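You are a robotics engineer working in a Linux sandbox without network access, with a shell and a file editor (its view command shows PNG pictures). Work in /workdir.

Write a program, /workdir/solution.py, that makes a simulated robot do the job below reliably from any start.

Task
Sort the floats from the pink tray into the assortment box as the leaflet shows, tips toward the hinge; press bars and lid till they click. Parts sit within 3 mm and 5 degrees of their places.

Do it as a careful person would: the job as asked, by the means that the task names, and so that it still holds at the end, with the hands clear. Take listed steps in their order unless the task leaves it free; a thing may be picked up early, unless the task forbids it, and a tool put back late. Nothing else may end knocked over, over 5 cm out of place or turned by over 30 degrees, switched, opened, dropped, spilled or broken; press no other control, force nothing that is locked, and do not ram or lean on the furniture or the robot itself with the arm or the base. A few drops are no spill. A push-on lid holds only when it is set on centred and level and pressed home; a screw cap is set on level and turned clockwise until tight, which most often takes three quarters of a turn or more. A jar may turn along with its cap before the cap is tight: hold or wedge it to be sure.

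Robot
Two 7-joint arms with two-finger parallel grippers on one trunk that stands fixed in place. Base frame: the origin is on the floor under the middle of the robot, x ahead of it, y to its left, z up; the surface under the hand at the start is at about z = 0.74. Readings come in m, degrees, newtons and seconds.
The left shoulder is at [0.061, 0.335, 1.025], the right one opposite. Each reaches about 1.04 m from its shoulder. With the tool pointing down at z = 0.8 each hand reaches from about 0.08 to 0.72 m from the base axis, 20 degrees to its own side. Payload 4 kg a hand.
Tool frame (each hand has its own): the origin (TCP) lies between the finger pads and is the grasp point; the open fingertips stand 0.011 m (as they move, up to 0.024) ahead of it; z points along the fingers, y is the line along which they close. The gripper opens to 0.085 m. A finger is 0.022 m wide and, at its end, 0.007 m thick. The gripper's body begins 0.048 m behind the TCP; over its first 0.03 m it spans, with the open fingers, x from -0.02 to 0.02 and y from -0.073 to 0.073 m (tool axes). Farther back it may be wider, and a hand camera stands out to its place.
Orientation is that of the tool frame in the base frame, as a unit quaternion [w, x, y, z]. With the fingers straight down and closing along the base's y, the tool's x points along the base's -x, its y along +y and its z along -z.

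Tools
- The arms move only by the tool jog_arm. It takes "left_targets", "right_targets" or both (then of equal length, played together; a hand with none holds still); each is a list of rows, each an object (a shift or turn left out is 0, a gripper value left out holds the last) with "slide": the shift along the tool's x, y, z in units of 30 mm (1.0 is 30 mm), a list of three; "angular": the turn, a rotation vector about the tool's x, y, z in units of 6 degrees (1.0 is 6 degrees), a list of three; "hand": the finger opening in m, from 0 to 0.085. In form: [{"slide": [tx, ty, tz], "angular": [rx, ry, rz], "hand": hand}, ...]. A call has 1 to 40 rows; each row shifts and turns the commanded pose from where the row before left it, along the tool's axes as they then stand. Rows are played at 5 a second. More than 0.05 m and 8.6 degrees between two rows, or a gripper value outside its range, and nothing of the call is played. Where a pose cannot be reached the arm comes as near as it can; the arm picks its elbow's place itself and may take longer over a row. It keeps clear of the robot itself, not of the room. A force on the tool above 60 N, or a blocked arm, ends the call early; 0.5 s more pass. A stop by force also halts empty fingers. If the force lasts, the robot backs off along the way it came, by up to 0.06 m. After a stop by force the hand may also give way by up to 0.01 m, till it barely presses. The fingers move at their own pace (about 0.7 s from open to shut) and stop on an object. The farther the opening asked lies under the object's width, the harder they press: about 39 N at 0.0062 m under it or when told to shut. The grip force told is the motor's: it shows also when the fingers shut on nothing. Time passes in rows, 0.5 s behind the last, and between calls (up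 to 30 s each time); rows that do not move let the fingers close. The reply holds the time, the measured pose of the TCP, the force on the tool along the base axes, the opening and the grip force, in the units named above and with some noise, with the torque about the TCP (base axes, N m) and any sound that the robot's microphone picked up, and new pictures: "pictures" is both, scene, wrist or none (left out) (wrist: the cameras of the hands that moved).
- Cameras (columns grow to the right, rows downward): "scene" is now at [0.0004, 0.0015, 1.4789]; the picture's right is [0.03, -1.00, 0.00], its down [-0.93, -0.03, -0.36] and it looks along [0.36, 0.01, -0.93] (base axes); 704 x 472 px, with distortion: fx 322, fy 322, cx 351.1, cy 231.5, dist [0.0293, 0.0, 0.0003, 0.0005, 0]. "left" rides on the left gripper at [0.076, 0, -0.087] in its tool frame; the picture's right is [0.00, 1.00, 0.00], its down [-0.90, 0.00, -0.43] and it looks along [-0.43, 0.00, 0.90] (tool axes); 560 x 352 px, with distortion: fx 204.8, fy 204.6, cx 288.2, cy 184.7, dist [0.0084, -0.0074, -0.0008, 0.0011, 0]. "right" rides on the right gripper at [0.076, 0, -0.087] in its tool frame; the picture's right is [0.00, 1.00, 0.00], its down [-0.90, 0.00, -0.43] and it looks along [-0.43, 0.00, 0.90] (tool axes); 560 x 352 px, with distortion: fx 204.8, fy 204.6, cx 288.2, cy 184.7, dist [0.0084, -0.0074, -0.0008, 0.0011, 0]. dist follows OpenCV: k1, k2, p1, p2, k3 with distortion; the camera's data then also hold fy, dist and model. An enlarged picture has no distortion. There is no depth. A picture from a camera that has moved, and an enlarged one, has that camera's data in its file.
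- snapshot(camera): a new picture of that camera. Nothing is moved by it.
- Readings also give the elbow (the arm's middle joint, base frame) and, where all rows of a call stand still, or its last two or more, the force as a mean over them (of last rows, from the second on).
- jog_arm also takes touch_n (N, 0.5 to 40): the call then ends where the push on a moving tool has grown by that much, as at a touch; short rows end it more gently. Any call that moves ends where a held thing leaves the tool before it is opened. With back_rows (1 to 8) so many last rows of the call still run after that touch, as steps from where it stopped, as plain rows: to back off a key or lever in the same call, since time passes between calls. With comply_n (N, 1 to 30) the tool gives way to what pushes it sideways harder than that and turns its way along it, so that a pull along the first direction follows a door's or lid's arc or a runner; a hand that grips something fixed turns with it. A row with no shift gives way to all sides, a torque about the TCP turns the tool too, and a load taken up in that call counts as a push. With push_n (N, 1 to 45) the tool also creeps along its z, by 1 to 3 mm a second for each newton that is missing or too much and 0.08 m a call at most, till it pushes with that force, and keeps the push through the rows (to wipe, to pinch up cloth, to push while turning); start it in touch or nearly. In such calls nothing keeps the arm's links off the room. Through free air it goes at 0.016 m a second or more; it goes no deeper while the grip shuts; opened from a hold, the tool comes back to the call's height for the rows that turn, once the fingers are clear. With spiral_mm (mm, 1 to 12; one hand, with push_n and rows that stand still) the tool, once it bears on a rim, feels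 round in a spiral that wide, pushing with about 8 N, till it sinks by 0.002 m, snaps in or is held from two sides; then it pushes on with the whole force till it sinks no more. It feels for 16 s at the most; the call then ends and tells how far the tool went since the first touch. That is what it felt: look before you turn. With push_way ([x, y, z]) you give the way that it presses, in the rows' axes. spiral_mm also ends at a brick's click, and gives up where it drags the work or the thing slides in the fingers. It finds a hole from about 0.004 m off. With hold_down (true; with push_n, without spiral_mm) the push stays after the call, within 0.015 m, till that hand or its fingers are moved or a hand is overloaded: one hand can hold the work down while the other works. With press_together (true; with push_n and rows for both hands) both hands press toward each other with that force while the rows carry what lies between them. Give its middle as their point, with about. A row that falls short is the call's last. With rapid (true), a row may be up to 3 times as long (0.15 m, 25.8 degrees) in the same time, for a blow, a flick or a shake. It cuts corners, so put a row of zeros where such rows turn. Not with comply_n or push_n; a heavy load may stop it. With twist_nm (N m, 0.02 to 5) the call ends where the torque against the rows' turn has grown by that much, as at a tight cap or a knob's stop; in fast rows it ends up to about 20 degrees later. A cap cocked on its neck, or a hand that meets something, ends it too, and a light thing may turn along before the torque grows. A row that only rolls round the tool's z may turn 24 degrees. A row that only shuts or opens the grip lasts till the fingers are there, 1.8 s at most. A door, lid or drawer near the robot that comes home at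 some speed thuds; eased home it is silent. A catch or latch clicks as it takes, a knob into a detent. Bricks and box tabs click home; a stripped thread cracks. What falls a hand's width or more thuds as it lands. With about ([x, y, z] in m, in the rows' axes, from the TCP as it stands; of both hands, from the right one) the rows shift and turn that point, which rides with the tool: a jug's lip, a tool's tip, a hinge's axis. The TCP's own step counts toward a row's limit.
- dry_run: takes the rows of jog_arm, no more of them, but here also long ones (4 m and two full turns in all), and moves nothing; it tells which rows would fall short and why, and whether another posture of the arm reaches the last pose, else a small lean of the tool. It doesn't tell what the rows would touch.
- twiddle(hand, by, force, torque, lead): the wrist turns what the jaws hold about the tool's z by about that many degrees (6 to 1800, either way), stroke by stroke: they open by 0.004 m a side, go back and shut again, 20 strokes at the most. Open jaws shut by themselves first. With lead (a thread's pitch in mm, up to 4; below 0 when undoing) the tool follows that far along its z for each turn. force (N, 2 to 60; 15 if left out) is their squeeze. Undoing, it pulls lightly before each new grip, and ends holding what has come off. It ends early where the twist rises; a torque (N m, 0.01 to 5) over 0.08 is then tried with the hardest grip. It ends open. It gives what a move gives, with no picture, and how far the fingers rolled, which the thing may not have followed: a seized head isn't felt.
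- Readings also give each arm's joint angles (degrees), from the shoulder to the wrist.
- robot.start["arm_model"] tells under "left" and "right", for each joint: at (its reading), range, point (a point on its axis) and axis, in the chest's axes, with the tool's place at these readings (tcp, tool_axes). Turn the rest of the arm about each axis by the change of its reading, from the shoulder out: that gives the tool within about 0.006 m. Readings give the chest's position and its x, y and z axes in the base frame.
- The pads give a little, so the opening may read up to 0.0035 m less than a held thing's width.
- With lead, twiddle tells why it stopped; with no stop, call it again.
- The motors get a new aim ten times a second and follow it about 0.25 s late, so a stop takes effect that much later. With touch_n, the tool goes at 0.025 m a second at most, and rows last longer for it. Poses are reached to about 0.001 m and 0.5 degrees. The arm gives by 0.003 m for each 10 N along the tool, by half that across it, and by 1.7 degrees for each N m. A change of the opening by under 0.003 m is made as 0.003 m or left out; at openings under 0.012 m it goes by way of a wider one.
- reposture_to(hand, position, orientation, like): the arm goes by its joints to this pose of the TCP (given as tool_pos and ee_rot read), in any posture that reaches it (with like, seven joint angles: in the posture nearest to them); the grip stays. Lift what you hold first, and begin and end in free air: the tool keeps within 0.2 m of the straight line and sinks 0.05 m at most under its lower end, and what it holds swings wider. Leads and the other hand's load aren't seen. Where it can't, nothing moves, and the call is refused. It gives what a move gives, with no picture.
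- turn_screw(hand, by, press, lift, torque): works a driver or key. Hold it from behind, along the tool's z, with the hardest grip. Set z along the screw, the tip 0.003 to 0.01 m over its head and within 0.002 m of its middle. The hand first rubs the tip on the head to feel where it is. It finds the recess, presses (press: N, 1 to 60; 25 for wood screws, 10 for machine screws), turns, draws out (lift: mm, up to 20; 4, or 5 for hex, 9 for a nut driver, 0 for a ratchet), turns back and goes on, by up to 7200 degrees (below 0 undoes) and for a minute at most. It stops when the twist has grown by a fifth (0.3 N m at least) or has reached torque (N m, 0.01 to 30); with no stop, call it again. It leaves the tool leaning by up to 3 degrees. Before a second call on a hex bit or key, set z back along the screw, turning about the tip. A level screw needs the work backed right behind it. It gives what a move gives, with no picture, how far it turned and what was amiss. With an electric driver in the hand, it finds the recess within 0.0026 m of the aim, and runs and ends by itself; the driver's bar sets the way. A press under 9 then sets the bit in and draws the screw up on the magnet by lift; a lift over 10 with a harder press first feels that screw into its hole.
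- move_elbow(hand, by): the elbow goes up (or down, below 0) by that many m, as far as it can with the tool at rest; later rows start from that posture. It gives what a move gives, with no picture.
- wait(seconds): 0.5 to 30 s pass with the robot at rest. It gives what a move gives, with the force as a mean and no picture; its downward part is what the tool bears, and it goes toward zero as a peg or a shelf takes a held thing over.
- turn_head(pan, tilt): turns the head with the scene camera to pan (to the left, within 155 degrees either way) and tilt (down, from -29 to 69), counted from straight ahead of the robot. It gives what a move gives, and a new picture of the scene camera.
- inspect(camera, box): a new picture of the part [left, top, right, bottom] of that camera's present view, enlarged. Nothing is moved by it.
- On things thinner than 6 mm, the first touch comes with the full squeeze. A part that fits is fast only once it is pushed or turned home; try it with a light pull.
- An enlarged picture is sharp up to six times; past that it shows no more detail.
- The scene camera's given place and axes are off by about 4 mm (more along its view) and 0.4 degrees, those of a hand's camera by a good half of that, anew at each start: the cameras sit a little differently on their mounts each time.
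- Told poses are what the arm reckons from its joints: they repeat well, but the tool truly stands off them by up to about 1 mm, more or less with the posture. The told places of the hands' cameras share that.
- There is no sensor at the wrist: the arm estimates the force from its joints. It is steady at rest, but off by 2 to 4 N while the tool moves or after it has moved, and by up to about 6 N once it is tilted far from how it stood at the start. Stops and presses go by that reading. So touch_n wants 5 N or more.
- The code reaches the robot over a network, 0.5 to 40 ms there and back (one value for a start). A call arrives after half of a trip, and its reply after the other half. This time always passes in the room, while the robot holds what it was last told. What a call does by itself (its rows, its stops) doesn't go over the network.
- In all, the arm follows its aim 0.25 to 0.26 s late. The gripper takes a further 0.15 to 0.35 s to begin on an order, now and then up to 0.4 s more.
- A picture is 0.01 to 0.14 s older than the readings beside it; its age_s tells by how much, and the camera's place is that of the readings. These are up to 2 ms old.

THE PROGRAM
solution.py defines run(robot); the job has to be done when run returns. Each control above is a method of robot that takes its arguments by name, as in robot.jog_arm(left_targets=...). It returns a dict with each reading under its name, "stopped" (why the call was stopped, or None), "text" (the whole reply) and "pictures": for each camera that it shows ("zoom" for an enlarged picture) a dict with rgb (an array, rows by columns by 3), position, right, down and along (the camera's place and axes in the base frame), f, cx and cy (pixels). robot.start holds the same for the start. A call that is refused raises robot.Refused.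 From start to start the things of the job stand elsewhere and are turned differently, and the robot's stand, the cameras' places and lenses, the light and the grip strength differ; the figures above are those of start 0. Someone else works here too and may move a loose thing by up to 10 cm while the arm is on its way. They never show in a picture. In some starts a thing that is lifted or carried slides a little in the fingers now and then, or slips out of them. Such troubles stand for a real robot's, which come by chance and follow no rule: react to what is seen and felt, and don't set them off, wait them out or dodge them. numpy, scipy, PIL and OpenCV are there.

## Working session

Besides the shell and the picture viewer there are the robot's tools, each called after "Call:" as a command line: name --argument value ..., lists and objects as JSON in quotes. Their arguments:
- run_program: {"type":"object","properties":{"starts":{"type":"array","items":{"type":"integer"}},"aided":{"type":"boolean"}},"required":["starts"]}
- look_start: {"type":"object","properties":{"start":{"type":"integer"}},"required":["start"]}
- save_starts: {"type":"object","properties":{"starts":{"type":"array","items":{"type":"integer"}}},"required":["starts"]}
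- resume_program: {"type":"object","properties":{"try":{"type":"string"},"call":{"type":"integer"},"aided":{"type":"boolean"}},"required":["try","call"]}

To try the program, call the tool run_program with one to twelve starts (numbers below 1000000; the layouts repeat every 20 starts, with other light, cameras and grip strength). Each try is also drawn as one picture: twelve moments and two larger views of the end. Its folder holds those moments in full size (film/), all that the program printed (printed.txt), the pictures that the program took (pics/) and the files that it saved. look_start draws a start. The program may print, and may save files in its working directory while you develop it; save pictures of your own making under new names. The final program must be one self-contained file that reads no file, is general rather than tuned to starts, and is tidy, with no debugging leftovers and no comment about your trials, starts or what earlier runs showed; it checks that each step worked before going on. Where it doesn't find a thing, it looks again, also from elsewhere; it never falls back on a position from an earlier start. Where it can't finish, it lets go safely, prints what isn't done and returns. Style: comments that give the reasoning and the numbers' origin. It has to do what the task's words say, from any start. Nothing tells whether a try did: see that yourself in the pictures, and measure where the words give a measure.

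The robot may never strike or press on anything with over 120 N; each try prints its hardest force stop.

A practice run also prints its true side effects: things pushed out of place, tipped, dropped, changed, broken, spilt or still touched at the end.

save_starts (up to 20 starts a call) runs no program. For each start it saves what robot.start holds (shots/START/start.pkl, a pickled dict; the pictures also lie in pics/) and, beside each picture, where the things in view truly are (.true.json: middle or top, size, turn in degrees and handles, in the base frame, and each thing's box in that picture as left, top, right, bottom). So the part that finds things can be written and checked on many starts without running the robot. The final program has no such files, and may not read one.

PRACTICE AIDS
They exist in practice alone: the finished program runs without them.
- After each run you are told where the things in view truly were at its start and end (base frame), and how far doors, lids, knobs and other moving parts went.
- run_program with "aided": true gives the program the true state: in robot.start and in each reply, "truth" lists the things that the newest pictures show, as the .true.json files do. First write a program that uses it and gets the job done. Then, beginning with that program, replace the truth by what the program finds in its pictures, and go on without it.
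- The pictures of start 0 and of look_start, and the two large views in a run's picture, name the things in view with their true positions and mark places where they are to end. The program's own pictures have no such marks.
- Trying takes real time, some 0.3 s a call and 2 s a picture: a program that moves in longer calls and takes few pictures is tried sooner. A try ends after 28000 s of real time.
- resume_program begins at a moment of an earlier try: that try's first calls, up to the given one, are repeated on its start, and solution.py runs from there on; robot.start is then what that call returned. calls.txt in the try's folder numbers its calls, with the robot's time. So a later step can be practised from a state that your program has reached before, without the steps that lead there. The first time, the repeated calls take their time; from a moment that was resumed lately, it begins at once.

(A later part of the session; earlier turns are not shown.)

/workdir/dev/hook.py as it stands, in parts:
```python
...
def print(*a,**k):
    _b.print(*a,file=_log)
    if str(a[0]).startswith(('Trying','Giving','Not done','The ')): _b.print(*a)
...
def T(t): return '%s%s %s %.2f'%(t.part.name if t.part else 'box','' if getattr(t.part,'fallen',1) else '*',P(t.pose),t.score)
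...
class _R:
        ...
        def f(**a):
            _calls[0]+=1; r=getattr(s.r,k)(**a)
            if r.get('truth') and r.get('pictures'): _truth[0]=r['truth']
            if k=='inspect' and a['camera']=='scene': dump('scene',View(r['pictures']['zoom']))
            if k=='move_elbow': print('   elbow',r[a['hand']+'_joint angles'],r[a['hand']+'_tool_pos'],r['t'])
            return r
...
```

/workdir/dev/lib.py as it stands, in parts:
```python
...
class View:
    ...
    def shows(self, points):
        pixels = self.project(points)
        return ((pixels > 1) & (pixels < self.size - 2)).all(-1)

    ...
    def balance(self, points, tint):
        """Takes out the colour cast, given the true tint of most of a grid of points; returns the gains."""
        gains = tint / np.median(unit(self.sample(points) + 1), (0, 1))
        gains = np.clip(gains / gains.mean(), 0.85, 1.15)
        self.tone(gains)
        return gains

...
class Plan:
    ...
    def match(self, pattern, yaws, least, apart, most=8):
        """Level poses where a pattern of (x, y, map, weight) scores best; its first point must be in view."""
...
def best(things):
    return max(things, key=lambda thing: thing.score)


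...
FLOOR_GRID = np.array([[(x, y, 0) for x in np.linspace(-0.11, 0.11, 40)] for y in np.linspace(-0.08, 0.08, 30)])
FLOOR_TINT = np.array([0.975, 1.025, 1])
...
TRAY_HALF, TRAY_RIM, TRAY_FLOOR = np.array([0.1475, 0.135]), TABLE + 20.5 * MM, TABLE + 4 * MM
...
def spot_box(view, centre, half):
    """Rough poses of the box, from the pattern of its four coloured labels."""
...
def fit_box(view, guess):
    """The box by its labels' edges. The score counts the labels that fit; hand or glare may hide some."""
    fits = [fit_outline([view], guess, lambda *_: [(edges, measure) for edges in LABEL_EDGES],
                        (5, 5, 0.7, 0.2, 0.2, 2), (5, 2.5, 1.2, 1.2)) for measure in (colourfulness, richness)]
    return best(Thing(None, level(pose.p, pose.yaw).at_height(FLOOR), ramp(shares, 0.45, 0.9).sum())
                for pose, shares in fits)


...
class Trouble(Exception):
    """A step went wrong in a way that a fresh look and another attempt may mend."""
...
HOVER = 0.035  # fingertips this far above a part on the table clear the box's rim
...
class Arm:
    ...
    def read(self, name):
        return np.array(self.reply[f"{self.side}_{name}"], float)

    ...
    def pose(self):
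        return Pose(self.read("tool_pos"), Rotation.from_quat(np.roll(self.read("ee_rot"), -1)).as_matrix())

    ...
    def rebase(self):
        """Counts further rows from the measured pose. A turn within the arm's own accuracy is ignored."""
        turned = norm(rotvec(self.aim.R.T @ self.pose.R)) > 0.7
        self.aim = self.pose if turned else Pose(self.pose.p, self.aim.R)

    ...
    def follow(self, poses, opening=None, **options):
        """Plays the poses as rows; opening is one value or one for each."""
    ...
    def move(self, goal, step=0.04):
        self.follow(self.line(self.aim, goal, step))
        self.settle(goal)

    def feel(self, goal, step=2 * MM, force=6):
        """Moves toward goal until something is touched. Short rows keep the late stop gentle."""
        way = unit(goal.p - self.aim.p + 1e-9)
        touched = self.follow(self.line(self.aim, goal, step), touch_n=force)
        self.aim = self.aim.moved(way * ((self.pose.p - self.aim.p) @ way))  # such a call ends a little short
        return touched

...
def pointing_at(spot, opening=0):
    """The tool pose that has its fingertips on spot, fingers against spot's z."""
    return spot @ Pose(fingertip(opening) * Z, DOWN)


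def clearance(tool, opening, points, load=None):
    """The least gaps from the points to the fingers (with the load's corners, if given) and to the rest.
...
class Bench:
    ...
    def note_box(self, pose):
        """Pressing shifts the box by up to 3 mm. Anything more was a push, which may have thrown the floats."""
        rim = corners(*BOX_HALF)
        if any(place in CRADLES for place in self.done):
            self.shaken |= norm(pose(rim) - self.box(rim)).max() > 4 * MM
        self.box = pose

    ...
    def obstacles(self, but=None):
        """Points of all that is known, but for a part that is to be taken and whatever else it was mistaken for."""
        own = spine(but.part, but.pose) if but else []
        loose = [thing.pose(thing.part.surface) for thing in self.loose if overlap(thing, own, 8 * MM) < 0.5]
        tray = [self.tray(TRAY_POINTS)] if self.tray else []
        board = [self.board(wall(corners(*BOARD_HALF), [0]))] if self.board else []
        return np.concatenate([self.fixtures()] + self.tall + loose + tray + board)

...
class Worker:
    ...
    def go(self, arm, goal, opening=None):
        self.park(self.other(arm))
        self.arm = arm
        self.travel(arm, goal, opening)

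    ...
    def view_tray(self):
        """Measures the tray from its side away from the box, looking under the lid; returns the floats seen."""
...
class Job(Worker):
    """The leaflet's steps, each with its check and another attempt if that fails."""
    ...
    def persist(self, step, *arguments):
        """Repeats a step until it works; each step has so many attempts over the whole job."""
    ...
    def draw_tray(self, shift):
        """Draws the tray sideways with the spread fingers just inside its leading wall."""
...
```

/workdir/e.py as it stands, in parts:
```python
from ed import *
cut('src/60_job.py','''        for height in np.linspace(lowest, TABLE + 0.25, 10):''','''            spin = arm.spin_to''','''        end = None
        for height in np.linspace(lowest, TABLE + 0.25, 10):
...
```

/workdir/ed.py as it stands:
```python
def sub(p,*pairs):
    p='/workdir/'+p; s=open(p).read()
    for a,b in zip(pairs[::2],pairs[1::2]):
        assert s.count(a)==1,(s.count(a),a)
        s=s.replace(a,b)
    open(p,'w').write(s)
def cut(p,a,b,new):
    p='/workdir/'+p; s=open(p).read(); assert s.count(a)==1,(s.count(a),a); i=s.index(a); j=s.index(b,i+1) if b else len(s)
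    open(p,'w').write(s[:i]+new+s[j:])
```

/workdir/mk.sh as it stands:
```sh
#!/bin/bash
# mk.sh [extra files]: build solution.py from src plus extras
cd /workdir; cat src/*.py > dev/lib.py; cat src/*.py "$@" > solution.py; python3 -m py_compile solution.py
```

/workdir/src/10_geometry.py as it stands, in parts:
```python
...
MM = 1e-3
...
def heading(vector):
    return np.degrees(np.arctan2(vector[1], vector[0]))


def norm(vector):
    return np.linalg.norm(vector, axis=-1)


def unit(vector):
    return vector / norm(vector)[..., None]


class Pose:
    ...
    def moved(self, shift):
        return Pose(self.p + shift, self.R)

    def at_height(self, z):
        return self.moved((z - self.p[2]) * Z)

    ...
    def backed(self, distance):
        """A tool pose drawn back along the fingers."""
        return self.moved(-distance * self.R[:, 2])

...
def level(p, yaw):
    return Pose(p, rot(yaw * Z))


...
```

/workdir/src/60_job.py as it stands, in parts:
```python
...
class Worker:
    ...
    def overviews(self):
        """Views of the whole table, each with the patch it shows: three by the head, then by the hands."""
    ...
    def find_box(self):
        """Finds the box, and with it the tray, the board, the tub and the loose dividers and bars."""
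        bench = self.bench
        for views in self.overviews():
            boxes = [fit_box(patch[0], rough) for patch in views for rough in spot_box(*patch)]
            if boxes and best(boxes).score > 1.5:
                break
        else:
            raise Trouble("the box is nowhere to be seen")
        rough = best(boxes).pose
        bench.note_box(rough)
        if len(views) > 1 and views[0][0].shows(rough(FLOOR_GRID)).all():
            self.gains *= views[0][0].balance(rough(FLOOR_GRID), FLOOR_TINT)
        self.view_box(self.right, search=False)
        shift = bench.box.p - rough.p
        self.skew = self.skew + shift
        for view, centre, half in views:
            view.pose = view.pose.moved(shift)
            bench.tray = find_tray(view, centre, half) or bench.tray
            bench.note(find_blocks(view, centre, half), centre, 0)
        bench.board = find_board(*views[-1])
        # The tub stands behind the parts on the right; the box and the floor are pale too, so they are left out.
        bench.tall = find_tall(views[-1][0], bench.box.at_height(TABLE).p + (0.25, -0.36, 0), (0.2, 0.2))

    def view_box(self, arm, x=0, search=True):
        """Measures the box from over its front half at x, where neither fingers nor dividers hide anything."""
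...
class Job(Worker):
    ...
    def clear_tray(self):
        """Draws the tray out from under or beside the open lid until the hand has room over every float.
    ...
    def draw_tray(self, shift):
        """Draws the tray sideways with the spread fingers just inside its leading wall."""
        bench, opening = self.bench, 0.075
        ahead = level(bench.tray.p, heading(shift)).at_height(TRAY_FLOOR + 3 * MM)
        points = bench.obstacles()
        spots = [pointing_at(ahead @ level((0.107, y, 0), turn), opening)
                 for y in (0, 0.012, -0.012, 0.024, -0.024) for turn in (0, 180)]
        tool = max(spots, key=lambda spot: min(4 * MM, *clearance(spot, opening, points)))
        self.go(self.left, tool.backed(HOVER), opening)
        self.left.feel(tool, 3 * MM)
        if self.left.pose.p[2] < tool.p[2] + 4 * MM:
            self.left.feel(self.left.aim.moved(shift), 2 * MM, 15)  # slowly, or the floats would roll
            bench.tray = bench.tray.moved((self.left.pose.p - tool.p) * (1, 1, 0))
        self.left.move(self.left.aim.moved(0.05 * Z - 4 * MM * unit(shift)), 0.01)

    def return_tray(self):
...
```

```bash
cd /workdir; head -30 src/10_geometry.py; grep -n "def best" -A4 src/*.py; cat > dev/draw4.py <<'E'


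def _rel(self):
    fl=self.view_tray(); t=self.bench.tray
    c=np.mean([f.pose.p for f in fl if f.part.name.startswith('wood')],0)
    return sorted([(t.R.T@(f.pose.p-c))[:2]/MM for f in fl if f.part.name.startswith('orange')],key=lambda p:p[1]),c,t.yaw
def _draw(self,shift,kind):
    bench,opening,arm=self.bench,0.075,self.left
    if kind=='A': return self.draw_tray(shift)
    ahead=level(bench.tray.p,heading(shift)).at_height(TRAY_FLOOR+3*MM); points=bench.obstacles()
    spots=[pointing_at(ahead@level((0.107,y,0),turn),opening) for y in (0,0.012,-0.012,0.024,-0.024) for turn in (0,180)]
    tool=max(spots,key=lambda spot:min(4*MM,*clearance(spot,opening,points)))
    self.go(arm,tool.backed(HOVER),opening)
    ramp=(1-np.cos(np.linspace(0,np.pi,41)[1:]))/2
    if kind=='B':
        arm.feel(tool,3*MM); arm.follow([arm.aim.moved(t*shift) for t in ramp])
        arm.follow([arm.aim.moved(-t*MM*unit(shift)) for t in (1,2,3,4,4)])
    if kind=='C':
        arm.feel(tool.backed(-8*MM),2*MM); arm.follow([arm.aim.moved(t*shift) for t in ramp],push_n=10); arm.rebase()
        arm.follow([arm.aim.moved(t*MM*Z) for t in (1,2,3,4,5)])
    if kind=='D':
        arm.feel(tool,3*MM); arm.feel(arm.aim.moved(shift),MM,15)
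        arm.follow([arm.aim.moved(-t*MM*unit(shift)) for t in (1,2,3,4,4)])
    bench.tray=bench.tray.moved((arm.pose.p-tool.p)*(1,1,0))
    arm.move(arm.aim.moved(0.05*Z),0.01)
def _w(self):
    self.persist(self.calibrate, self.left)
    self.persist(self.find_box)
    self.persist(self.view_box, self.left)
    b=self.bench; o,c,yaw=_rel(self); far=0.44-b.tray.p[1]
    k=int(b.box.p[0]*1e5)%4
    for kind in ('ABCD'*2)[k:k+4]:
        for s in (1,-1):
            _draw(self,s*min(far,0.13)*b.tray.R[:,1],kind); self.robot.wait(seconds=10)
            o2,c2,yaw2=_rel(self)
            _b.print(kind,s,'moved %.0f turned %.1f'%((c2-c)[1]/MM,yaw2-yaw),' '.join('%.0f'%(s*(q-p)[1]) for p,q in zip(o,o2)))
            o,c,yaw=o2,c2,yaw2
Job.work=_w
Job.finish=lambda self:None
E
./mk.sh dev/hook.py dev/draw4.py
```

```text
"""Fills the float assortment box as its leaflet shows, and shuts it.

The order is the leaflet's: long divider, short divider, three floats each of wood, pink, lime and orange
with their tips toward the hinge, four keeper bars, lid. The head finds things roughly; a hand's camera
measures each part again before it is taken, and both part and box again before it is set down. Each step
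is checked by the fingers' gap, by touch, by a click or by a picture, and is repeated if it failed.

Lengths are in metres and angles in degrees, unless told otherwise.
"""

from collections import Counter, namedtuple
from contextlib import suppress
from functools import cache, partial
from itertools import product

import cv2
import numpy as np
from scipy.ndimage import black_tophat, gaussian_filter1d
from scipy.spatial.transform import Rotation

MM = 1e-3
X, Y, Z = np.eye(3)
TABLE = 0.74


# ---------------------------------------------------------------- poses

def rot(vector):
    """Rotation matrix of a rotation vector in degrees."""
    return cv2.Rodrigues(np.radians(np.asarray(vector, float)))[0]
src/40_parts.py:12:def best(things):
src/40_parts.py-13-    return max(things, key=lambda thing: thing.score)
src/40_parts.py-14-
src/40_parts.py-15-
src/40_parts.py-16-def spine(part, pose):
```

Call:
run_program --starts '[278,274,261,269,272,267]' --aided true

```text
start 278: the program ran to its end; ended at 392 s after 103 calls; force stops 0; side effects: none; picture: runs/068_start278/film.png
truly, at the start (base frame, m): assortment box middle [0.361, -0.006, 0.757], turned -89.0 degrees; big wooden float middle [0.523, 0.183, 0.751], turned -7.0 degrees; big wooden float middle [0.523, 0.293, 0.751], turned 13.0 degrees; big wooden float middle [0.35, 0.183, 0.751], turned -169.0 degrees; big pink float middle [0.523, 0.238, 0.75], turned 170.0 degrees; big pink float middle [0.523, 0.348, 0.75], turned -7.0 degrees; big pink float middle [0.351, 0.238, 0.75], turned 7.0 degrees; big lime float middle [0.438, 0.348, 0.751], turned 177.0 degrees; big lime float middle [0.352, 0.293, 0.751], turned 178.0 degrees; big lime float middle [0.35, 0.348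, 0.751], turned -16.0 degrees; big orange float middle [0.435, 0.293, 0.753], turned -3.0 degrees; big orange float middle [0.435, 0.183, 0.753], turned -13.0 degrees; big orange float middle [0.453, 0.238, 0.753], turned 108.0 degrees; long divider middle [0.42, -0.191, 0.761], turned 1.0 degrees; short divider middle [0.42, -0.231, 0.761], turned 1.0 degrees; keeper bar middle [0.524, -0.431, 0.746], turned -154.0 degrees
truly, at the end (base frame, m): assortment box middle [0.361, -0.006, 0.757], turned -89.0 degrees; big wooden float middle [0.548, 0.173, 0.751], turned -6.0 degrees; big wooden float middle [0.547, 0.281, 0.751], turned 12.0 degrees; big wooden float middle [0.375, 0.173, 0.751], turned -170.0 degrees; big pink float middle [0.545, 0.227, 0.75], turned 171.0 degrees; big pink float middle [0.547, 0.334, 0.75], turned -6.0 degrees; big pink float middle [0.374, 0.226, 0.75], turned 6.0 degrees; big lime float middle [0.462, 0.334, 0.751], turned 177.0 degrees; big lime float middle [0.376, 0.279, 0.751], turned 179.0 degrees; big lime float middle [0.374, 0.333, 0.751], turned -18.0 degrees; big orange float middle [0.465, 0.285, 0.753], turned 14.0 degrees; big orange float middle [0.466, 0.172, 0.753], turned -2.0 degrees; big orange float middle [0.484, 0.22, 0.753], turned 134.0 degrees; long divider middle [0.42, -0.191, 0.761], turned 1.0 degrees; short divider middle [0.42, -0.231, 0.761], turned 1.0 degrees; keeper bar middle [0.524, -0.431, 0.746], turned -154.0 degrees
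A 1 moved 122 turned 0.0 2 4 -5
A -1 moved -125 turned 0.0 8 1 0
B 1 moved 122 turned 0.0 1 0 1
B -1 moved -125 turned 0.0 0 1 0
C 1 moved 126 turned 1.7 1 1 2
C -1 moved -129 turned -1.7 1 7 -0
D 1 moved 120 turned 0.0 3 -1 4
D -1 moved -122 turned 0.0 -1 3 -1

start 274: the program ran to its end; ended at 227 s after 65 calls; force stops 0; side effects: set tray is still touched; picture: runs/068_start274/film.png
truly, at the start (base frame, m): assortment box middle [0.331, 0.045, 0.757], turned -89.0 degrees; big wooden float middle [0.473, 0.232, 0.751], turned -7.0 degrees; big wooden float middle [0.473, 0.343, 0.751], turned 13.0 degrees; big wooden float middle [0.301, 0.232, 0.751], turned -169.0 degrees; big pink float middle [0.473, 0.288, 0.75], turned 170.0 degrees; big pink float middle [0.473, 0.397, 0.75], turned -7.0 degrees; big pink float middle [0.301, 0.288, 0.75], turned 7.0 degrees; big lime float middle [0.388, 0.397, 0.751], turned 177.0 degrees; big lime float middle [0.302, 0.342, 0.751], turned 178.0 degrees; big lime float middle [0.3, 0.398, 0.751], turned -16.0 degrees; big orange float middle [0.385, 0.343, 0.753], turned -3.0 degrees; big orange float middle [0.385, 0.233, 0.753], turned -13.0 degrees; big orange float middle [0.385, 0.287, 0.753], turned 14.0 degrees; long divider middle [0.372, -0.145, 0.761], turned 0.0 degrees; short divider middle [0.372, -0.185, 0.761], turned 0.0 degrees; keeper bar middle [0.261, -0.353, 0.746], turned 161.0 degrees
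truly, at the end (base frame, m): assortment box middle [0.331, 0.045, 0.757], turned -89.0 degrees; big wooden float middle [0.482, 0.361, 0.751], turned -6.0 degrees; big wooden float middle [0.48, 0.471, 0.751], turned 14.0 degrees; big wooden float middle [0.31, 0.358, 0.751], turned -169.0 degrees; big pink float middle [0.481, 0.416, 0.75], turned 171.0 degrees; big pink float middle [0.479, 0.526, 0.75], turned -6.0 degrees; big pink float middle [0.31, 0.413, 0.75], turned 8.0 degrees; big lime float middle [0.394, 0.524, 0.751], turned 178.0 degrees; big lime float middle [0.31, 0.468, 0.751], turned 179.0 degrees; big lime float middle [0.307, 0.522, 0.751], turned -15.0 degrees; big orange float middle [0.391, 0.5, 0.753], turned 8.0 degrees; big orange float middle [0.394, 0.346, 0.753], turned -13.0 degrees; big orange float middle [0.398, 0.41, 0.753], turned 10.0 degrees; long divider middle [0.372, -0.145, 0.761], turned 0.0 degrees; short divider middle [0.372, -0.185, 0.761], turned 0.0 degrees; keeper bar middle [0.261, -0.353, 0.746], turned 161.0 degrees
A 1 moved 120 turned 0.0 1 -3 31
A -1 moved -119 turned 0.0 8 0 -0
B 1 moved 119 turned 0.0 1 1 1
B -1 moved -119 turned 0.0 1 1 2
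Giving up: the left arm was stopped: stopped in row 3 (left hand): the held thing left the tool; the commanded pose is now the measured one.

start 261: the program ran to its end; ended at 383 s after 96 calls; force stops 0; side effects: none; picture: runs/068_start261/film.png
truly, at the start (base frame, m): assortment box middle [0.488, 0.04, 0.757], turned -82.0 degrees; big wooden float middle [0.623, 0.233, 0.751], turned -7.0 degrees; big wooden float middle [0.623, 0.343, 0.751], turned 13.0 degrees; big wooden float middle [0.45, 0.233, 0.751], turned -169.0 degrees; big pink float middle [0.623, 0.288, 0.75], turned 170.0 degrees; big pink float middle [0.623, 0.398, 0.75], turned -7.0 degrees; big pink float middle [0.451, 0.288, 0.75], turned 7.0 degrees; big lime float middle [0.538, 0.398, 0.751], turned 177.0 degrees; big lime float middle [0.452, 0.343, 0.751], turned 178.0 degrees; big lime float middle [0.45, 0.398, 0.751], turned -16.0 degrees; big orange float middle [0.535, 0.343, 0.753], turned -3.0 degrees; big orange float middle [0.535, 0.233, 0.753], turned -13.0 degrees; big orange float middle [0.535, 0.287, 0.753], turned 14.0 degrees; long divider middle [0.518, -0.147, 0.761], turned 1.0 degrees; short divider middle [0.519, -0.187, 0.761], turned 1.0 degrees; keeper bar middle [0.454, -0.247, 0.754], turned 1.0 degrees
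truly, at the end (base frame, m): assortment box middle [0.488, 0.04, 0.757], turned -82.0 degrees; big wooden float middle [0.657, 0.228, 0.751], turned -6.0 degrees; big wooden float middle [0.655, 0.334, 0.751], turned 12.0 degrees; big wooden float middle [0.48, 0.229, 0.751], turned -171.0 degrees; big pink float middle [0.654, 0.281, 0.75], turned 169.0 degrees; big pink float middle [0.656, 0.386, 0.75], turned -6.0 degrees; big pink float middle [0.479, 0.284, 0.75], turned 10.0 degrees; big lime float middle [0.57, 0.387, 0.751], turned 177.0 degrees; big lime float middle [0.48, 0.335, 0.751], turned 177.0 degrees; big lime float middle [0.478, 0.386, 0.751], turned -19.0 degrees; big orange float middle [0.58, 0.335, 0.753], turned 6.0 degrees; big orange float middle [0.577, 0.223, 0.753], turned 1.0 degrees; big orange float middle [0.577, 0.276, 0.753], turned 13.0 degrees; long divider middle [0.518, -0.147, 0.761], turned 1.0 degrees; short divider middle [0.519, -0.187, 0.761], turned 1.0 degrees; keeper bar middle [0.454, -0.247, 0.754], turned 1.0 degrees
D 1 moved 116 turned 0.0 2 3 4
D -1 moved -118 turned 0.0 -1 -1 -1
A 1 moved 119 turned 0.0 1 3 5
A -1 moved -121 turned 0.0 7 7 8
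B 1 moved 118 turned 0.0 1 1 1
B -1 moved -121 turned 0.0 1 1 1
C 1 moved 122 turned -0.8 1 -0 1
C -1 moved -121 turned -0.0 4 6 5

start 269: the program ran to its end; ended at 255 s after 68 calls; force stops 0; side effects: set tray is still touched; picture: runs/068_start269/film.png
truly, at the start (base frame, m): assortment box middle [0.477, 0.037, 0.757], turned -87.0 degrees; big wooden float middle [0.614, 0.231, 0.751], turned -8.0 degrees; big wooden float middle [0.616, 0.341, 0.751], turned 12.0 degrees; big wooden float middle [0.441, 0.234, 0.751], turned -170.0 degrees; big pink float middle [0.614, 0.286, 0.75], turned 169.0 degrees; big pink float middle [0.617, 0.396, 0.75], turned -8.0 degrees; big pink float middle [0.443, 0.289, 0.75], turned 6.0 degrees; big lime float middle [0.531, 0.397, 0.751], turned 176.0 degrees; big lime float middle [0.444, 0.344, 0.751], turned 177.0 degrees; big lime float middle [0.444, 0.399, 0.751], turned -17.0 degrees; big orange float middle [0.528, 0.342, 0.753], turned -4.0 degrees; big orange float middle [0.526, 0.233, 0.753], turned -14.0 degrees; big orange float middle [0.527, 0.287, 0.753], turned 13.0 degrees; long divider middle [0.521, -0.14, 0.761], turned 0.0 degrees; short divider middle [0.521, -0.18, 0.761], turned 0.0 degrees; keeper bar middle [0.493, -0.371, 0.746], turned 108.0 degrees
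truly, at the end (base frame, m): assortment box middle [0.477, 0.037, 0.757], turned -87.0 degrees; big wooden float middle [0.642, 0.228, 0.751], turned -4.0 degrees; big wooden float middle [0.635, 0.335, 0.751], turned 15.0 degrees; big wooden float middle [0.466, 0.221, 0.751], turned -168.0 degrees; big pink float middle [0.638, 0.285, 0.75], turned 169.0 degrees; big pink float middle [0.634, 0.39, 0.75], turned -4.0 degrees; big pink float middle [0.464, 0.275, 0.75], turned 10.0 degrees; big lime float middle [0.549, 0.385, 0.751], turned -180.0 degrees; big lime float middle [0.464, 0.328, 0.751], turned -179.0 degrees; big lime float middle [0.461, 0.383, 0.751], turned -16.0 degrees; big orange float middle [0.553, 0.359, 0.752], turned 14.0 degrees; big orange float middle [0.561, 0.216, 0.752], turned -10.0 degrees; big orange float middle [0.551, 0.289, 0.752], turned 15.0 degrees; long divider middle [0.521, -0.14, 0.761], turned 0.0 degrees; short divider middle [0.521, -0.18, 0.761], turned 0.0 degrees; keeper bar middle [0.493, -0.371, 0.746], turned 108.0 degrees
A 1 moved 117 turned 0.9 3 17 6
A -1 moved -123 turned 0.0 8 2 8
B 1 moved 120 turned 0.0 1 1 1
B -1 moved -125 turned 0.0 1 1 1
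C 1 moved 130 turned 1.3 -10 -2 29
Giving up: the left arm was stopped: stopped in row 3 (left hand): the held thing left the tool; the commanded pose is now the measured one.

start 272: the program ran to its end; ended at 178 s after 53 calls; force stops 0; side effects: none; picture: runs/068_start272/film.png
truly, at the start (base frame, m): assortment box middle [0.453, -0.001, 0.757], turned -88.0 degrees; big wooden float middle [0.573, 0.182, 0.751], turned -7.0 degrees; big wooden float middle [0.573, 0.293, 0.751], turned 13.0 degrees; big wooden float middle [0.401, 0.182, 0.751], turned -169.0 degrees; big pink float middle [0.573, 0.238, 0.75], turned 170.0 degrees; big pink float middle [0.573, 0.347, 0.75], turned -7.0 degrees; big pink float middle [0.401, 0.238, 0.75], turned 7.0 degrees; big lime float middle [0.488, 0.347, 0.751], turned 177.0 degrees; big lime float middle [0.402, 0.292, 0.751], turned 178.0 degrees; big lime float middle [0.4, 0.348, 0.751], turned -16.0 degrees; big orange float middle [0.485, 0.293, 0.753], turned -3.0 degrees; big orange float middle [0.485, 0.183, 0.753], turned -13.0 degrees; big orange float middle [0.485, 0.237, 0.753], turned 14.0 degrees; long divider middle [0.472, -0.195, 0.761], turned 0.0 degrees; short divider middle [0.472, -0.235, 0.761], turned 0.0 degrees; keeper bar middle [0.459, -0.415, 0.746], turned -163.0 degrees
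truly, at the end (base frame, m): assortment box middle [0.453, -0.001, 0.757], turned -88.0 degrees; big wooden float middle [0.59, 0.173, 0.751], turned -8.0 degrees; big wooden float middle [0.593, 0.282, 0.751], turned 11.0 degrees; big wooden float middle [0.417, 0.178, 0.751], turned -170.0 degrees; big pink float middle [0.591, 0.227, 0.75], turned 171.0 degrees; big pink float middle [0.594, 0.337, 0.75], turned -11.0 degrees; big pink float middle [0.42, 0.232, 0.75], turned 6.0 degrees; big lime float middle [0.509, 0.34, 0.751], turned 178.0 degrees; big lime float middle [0.421, 0.287, 0.751], turned 177.0 degrees; big lime float middle [0.421, 0.341, 0.751], turned -18.0 degrees; big orange float middle [0.506, 0.304, 0.753], turned 3.0 degrees; big orange float middle [0.508, 0.2, 0.752], turned -3.0 degrees; big orange float middle [0.502, 0.246, 0.752], turned 12.0 degrees; long divider middle [0.472, -0.195, 0.761], turned 0.0 degrees; short divider middle [0.472, -0.235, 0.761], turned 0.0 degrees; keeper bar middle [0.459, -0.415, 0.746], turned -163.0 degrees
B 1 moved 122 turned 0.0 23 15 16
B -1 moved -124 turned 0.0 1 2 1
C 1 moved 126 turned 0.0 -0 2 2
Giving up: the left arm was stopped: stopped in row 3 (left hand): the held thing left the tool; the commanded pose is now the measured one.

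start 267: the program ran to its end; ended at 133 s after 40 calls; force stops 0; side effects: set tray is still touched; picture: runs/068_start267/film.png
truly, at the start (base frame, m): assortment box middle [0.502, 0.029, 0.757], turned -84.0 degrees; big wooden float middle [0.623, 0.232, 0.751], turned -7.0 degrees; big wooden float middle [0.623, 0.343, 0.751], turned 13.0 degrees; big wooden float middle [0.451, 0.232, 0.751], turned -169.0 degrees; big pink float middle [0.623, 0.288, 0.75], turned 170.0 degrees; big pink float middle [0.623, 0.397, 0.75], turned -7.0 degrees; big pink float middle [0.451, 0.288, 0.75], turned 7.0 degrees; big lime float middle [0.538, 0.397, 0.751], turned 177.0 degrees; big lime float middle [0.452, 0.342, 0.751], turned 178.0 degrees; big lime float middle [0.45, 0.398, 0.751], turned -16.0 degrees; big orange float middle [0.535, 0.343, 0.753], turned -3.0 degrees; big orange float middle [0.535, 0.233, 0.753], turned -13.0 degrees; big orange float middle [0.535, 0.287, 0.753], turned 14.0 degrees; long divider middle [0.522, -0.145, 0.761], turned 0.0 degrees; short divider middle [0.522, -0.185, 0.761], turned 0.0 degrees; keeper bar middle [0.671, -0.33, 0.746], turned 94.0 degrees
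truly, at the end (base frame, m): assortment box middle [0.502, 0.029, 0.757], turned -84.0 degrees; big wooden float middle [0.636, 0.358, 0.751], turned -6.0 degrees; big wooden float middle [0.633, 0.469, 0.751], turned 13.0 degrees; big wooden float middle [0.463, 0.356, 0.751], turned -168.0 degrees; big pink float middle [0.634, 0.414, 0.75], turned 172.0 degrees; big pink float middle [0.634, 0.523, 0.75], turned -7.0 degrees; big pink float middle [0.462, 0.411, 0.75], turned 8.0 degrees; big lime float middle [0.548, 0.522, 0.751], turned 179.0 degrees; big lime float middle [0.462, 0.465, 0.751], turned 179.0 degrees; big lime float middle [0.46, 0.519, 0.751], turned -16.0 degrees; big orange float middle [0.545, 0.453, 0.752], turned -4.0 degrees; big orange float middle [0.551, 0.351, 0.752], turned -12.0 degrees; big orange float middle [0.55, 0.404, 0.752], turned 9.0 degrees; long divider middle [0.522, -0.145, 0.761], turned 0.0 degrees; short divider middle [0.522, -0.185, 0.761], turned 0.0 degrees; keeper bar middle [0.671, -0.33, 0.746], turned 94.0 degrees
B 1 moved 119 turned 0.0 -6 -6 -6
B -1 moved -123 turned 0.0 1 1 1
Giving up: the left arm was stopped: stopped in row 2 (left hand): the held thing left the tool; the commanded pose is now the measured one.
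```

```bash
cd /workdir; python3 - <<'E'
from ed import *
sub('src/10_geometry.py','from itertools import product','from itertools import chain, product')
cut('src/60_job.py','''        bench = self.bench
        for views in self.overviews():
            boxes = [fit_box''','''        for view, centre, half in views:
            view.pose = view.pose.moved(shift)''','''        bench, overviews, boxes = self.bench, self.overviews(), []
        views = next(overviews)
        for patches in chain([views], overviews):
            boxes.append([fit_box(patch[0], rough) for patch in patches for rough in spot_box(*patch)])
            if boxes[-1] and best(boxes[-1]).score > 1.5:
                break
        else:
            raise Trouble("the box is nowhere to be seen")
        bench.note_box(best(boxes[-1]).pose)
        self.view_box(self.right, search=False)
        # Even a faint sighting by the head tells how far off its camera is, once the hand has borne it out.
        shift = 0 * X
        if near := [box for box in boxes[0] if box.score > 0.3 and norm(box.pose.p - bench.box.p) < 0.025]:
            rough = best(near).pose
            shift = bench.box.p - rough.p
            if views[0][0].shows(rough(FLOOR_GRID)).all():
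                self.gains *= views[0][0].balance(rough(FLOOR_GRID), FLOOR_TINT)
        self.skew = self.skew + shift
''')
sub('src/60_job.py','''            self.left.feel(self.left.aim.moved(shift), 2 * MM, 15)  # slowly, or the floats would roll
            bench.tray = bench.tray.moved((self.left.pose.p - tool.p) * (1, 1, 0))
        self.left.move(self.left.aim.moved(0.05 * Z - 4 * MM * unit(shift)), 0.01)
''','''            # The floats roll at the least jolt, so it goes slowly, and the fingers leave the wall before they rise.
            self.left.feel(self.left.aim.moved(shift), MM, 15)
            bench.tray = bench.tray.moved((self.left.pose.p - tool.p) * (1, 1, 0))
            self.left.move(self.left.aim.moved(-4 * MM * unit(shift)), MM)
        self.left.move(self.left.aim.moved(0.05 * Z), 0.01)
''')
E
cat ed.py; grep -n "def find_box" -A32 src/60_job.py
cat > dev/draw5.py <<'E'


def _rel(self):
    fl=self.view_tray(); t=self.bench.tray
    c=np.mean([f.pose.p for f in fl if f.part.name.startswith('wood')],0)
    return sorted([(t.R.T@(f.pose.p-c))[:2]/MM for f in fl if f.part.name.startswith('orange')],key=lambda p:p[1]),c,t.yaw
def _w(self):
    self.persist(self.calibrate, self.left)
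    self.persist(self.find_box)
    self.persist(self.view_box, self.left)
    b=self.bench; o,c,yaw=_rel(self)
    self.clear_tray(); self.robot.wait(seconds=10)
    o2,c2,yaw2=_rel(self)
    _b.print('skew',self.skew/MM,len(b.tall),'moved %.0f turned %.1f'%((c2-c)[1]/MM,yaw2-yaw),' '.join('%.0f'%((q-p)[1]) for p,q in zip(o,o2)))
Job.work=_w
Job.finish=lambda self:None
E
./mk.sh dev/hook.py dev/draw5.py
python3 - <<'E'
import glob,re,numpy as np
m=[]
for f in glob.glob('/workdir/runs/*/log.txt'):
    if int(f.split('/')[-2][:3])<20: continue
    L=open(f).read().split('\n'); c=[]
    for l in L:
        r=re.match(r'  fit_box box .*\) ([\d.]+) err \[\s*(\S+)\s+(\S+)',l)
        if r: c.append(np.array(r.groups(),float))
        elif c: break
    if c: b=max(c,key=lambda x:x[0]); m.append((round(np.hypot(*b[1:]),1),b[0]))
m=np.array(m); print(len(m),np.sort(m[:,0])[-10:],np.sort(m[:,1])[:10])
E
```

```text
def sub(p,*pairs):
    p='/workdir/'+p; s=open(p).read()
    for a,b in zip(pairs[::2],pairs[1::2]):
        assert s.count(a)==1,(s.count(a),a)
        s=s.replace(a,b)
    open(p,'w').write(s)
def cut(p,a,b,new):
    p='/workdir/'+p; s=open(p).read(); assert s.count(a)==1,(s.count(a),a); i=s.index(a); j=s.index(b,i+1) if b else len(s)
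    open(p,'w').write(s[:i]+new+s[j:])
106:    def find_box(self):
107-        """Finds the box, and with it the tray, the board, the tub and the loose dividers and bars."""
108-        bench, overviews, boxes = self.bench, self.overviews(), []
109-        views = next(overviews)
110-        for patches in chain([views], overviews):
111-            boxes.append([fit_box(patch[0], rough) for patch in patches for rough in spot_box(*patch)])
112-            if boxes[-1] and best(boxes[-1]).score > 1.5:
113-                break
114-        else:
115-            raise Trouble("the box is nowhere to be seen")
116-        bench.note_box(best(boxes[-1]).pose)
117-        self.view_box(self.right, search=False)
118-        # Even a faint sighting by the head tells how far off its camera is, once the hand has borne it out.
119-        shift = 0 * X
120-        if near := [box for box in boxes[0] if box.score > 0.3 and norm(box.pose.p - bench.box.p) < 0.025]:
121-            rough = best(near).pose
122-            shift = bench.box.p - rough.p
123-            if views[0][0].shows(rough(FLOOR_GRID)).all():
124-                self.gains *= views[0][0].balance(rough(FLOOR_GRID), FLOOR_TINT)
125-        self.skew = self.skew + shift
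126-        for view, centre, half in views:
127-            view.pose = view.pose.moved(shift)
128-            bench.tray = find_tray(view, centre, half) or bench.tray
129-            bench.note(find_blocks(view, centre, half), centre, 0)
130-        bench.board = find_board(*views[-1])
131-        # The tub stands behind the parts on the right; the box and the floor are pale too, so they are left out.
132-        bench.tall = find_tall(views[-1][0], bench.box.at_height(TABLE).p + (0.25, -0.36, 0), (0.2, 0.2))
133-
134-    def view_box(self, arm, x=0, search=True):
135-        """Measures the box from over its front half at x, where neither fingers nor dividers hide anything."""
136-        bench = self.bench
137-        for height in (0.13, 0.25):
138-            self.go(arm, bench.box @ level((x, 0.05, height + 0.1 * (arm.part in (LONG, SHORT))), -90) @ Pose(R=DOWN))
190 [10.9 10.9 10.9 11.5 12.2 19.5 19.7 19.8 20.8 20.9] [0.64 0.74 1.24 1.35 1.64 1.76 2.04 2.1  2.11 2.38]
```

```bash
cd /workdir; sed -i 's/box.score > 0.3 and norm(box.pose.p - bench.box.p) < 0.025/box.score > 0.3 and norm(box.pose.p - bench.box.p) < 0.04/' src/60_job.py; ./mk.sh dev/hook.py dev/draw5.py; grep -c "< 0.04\]" solution.py
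```

```text
1
```

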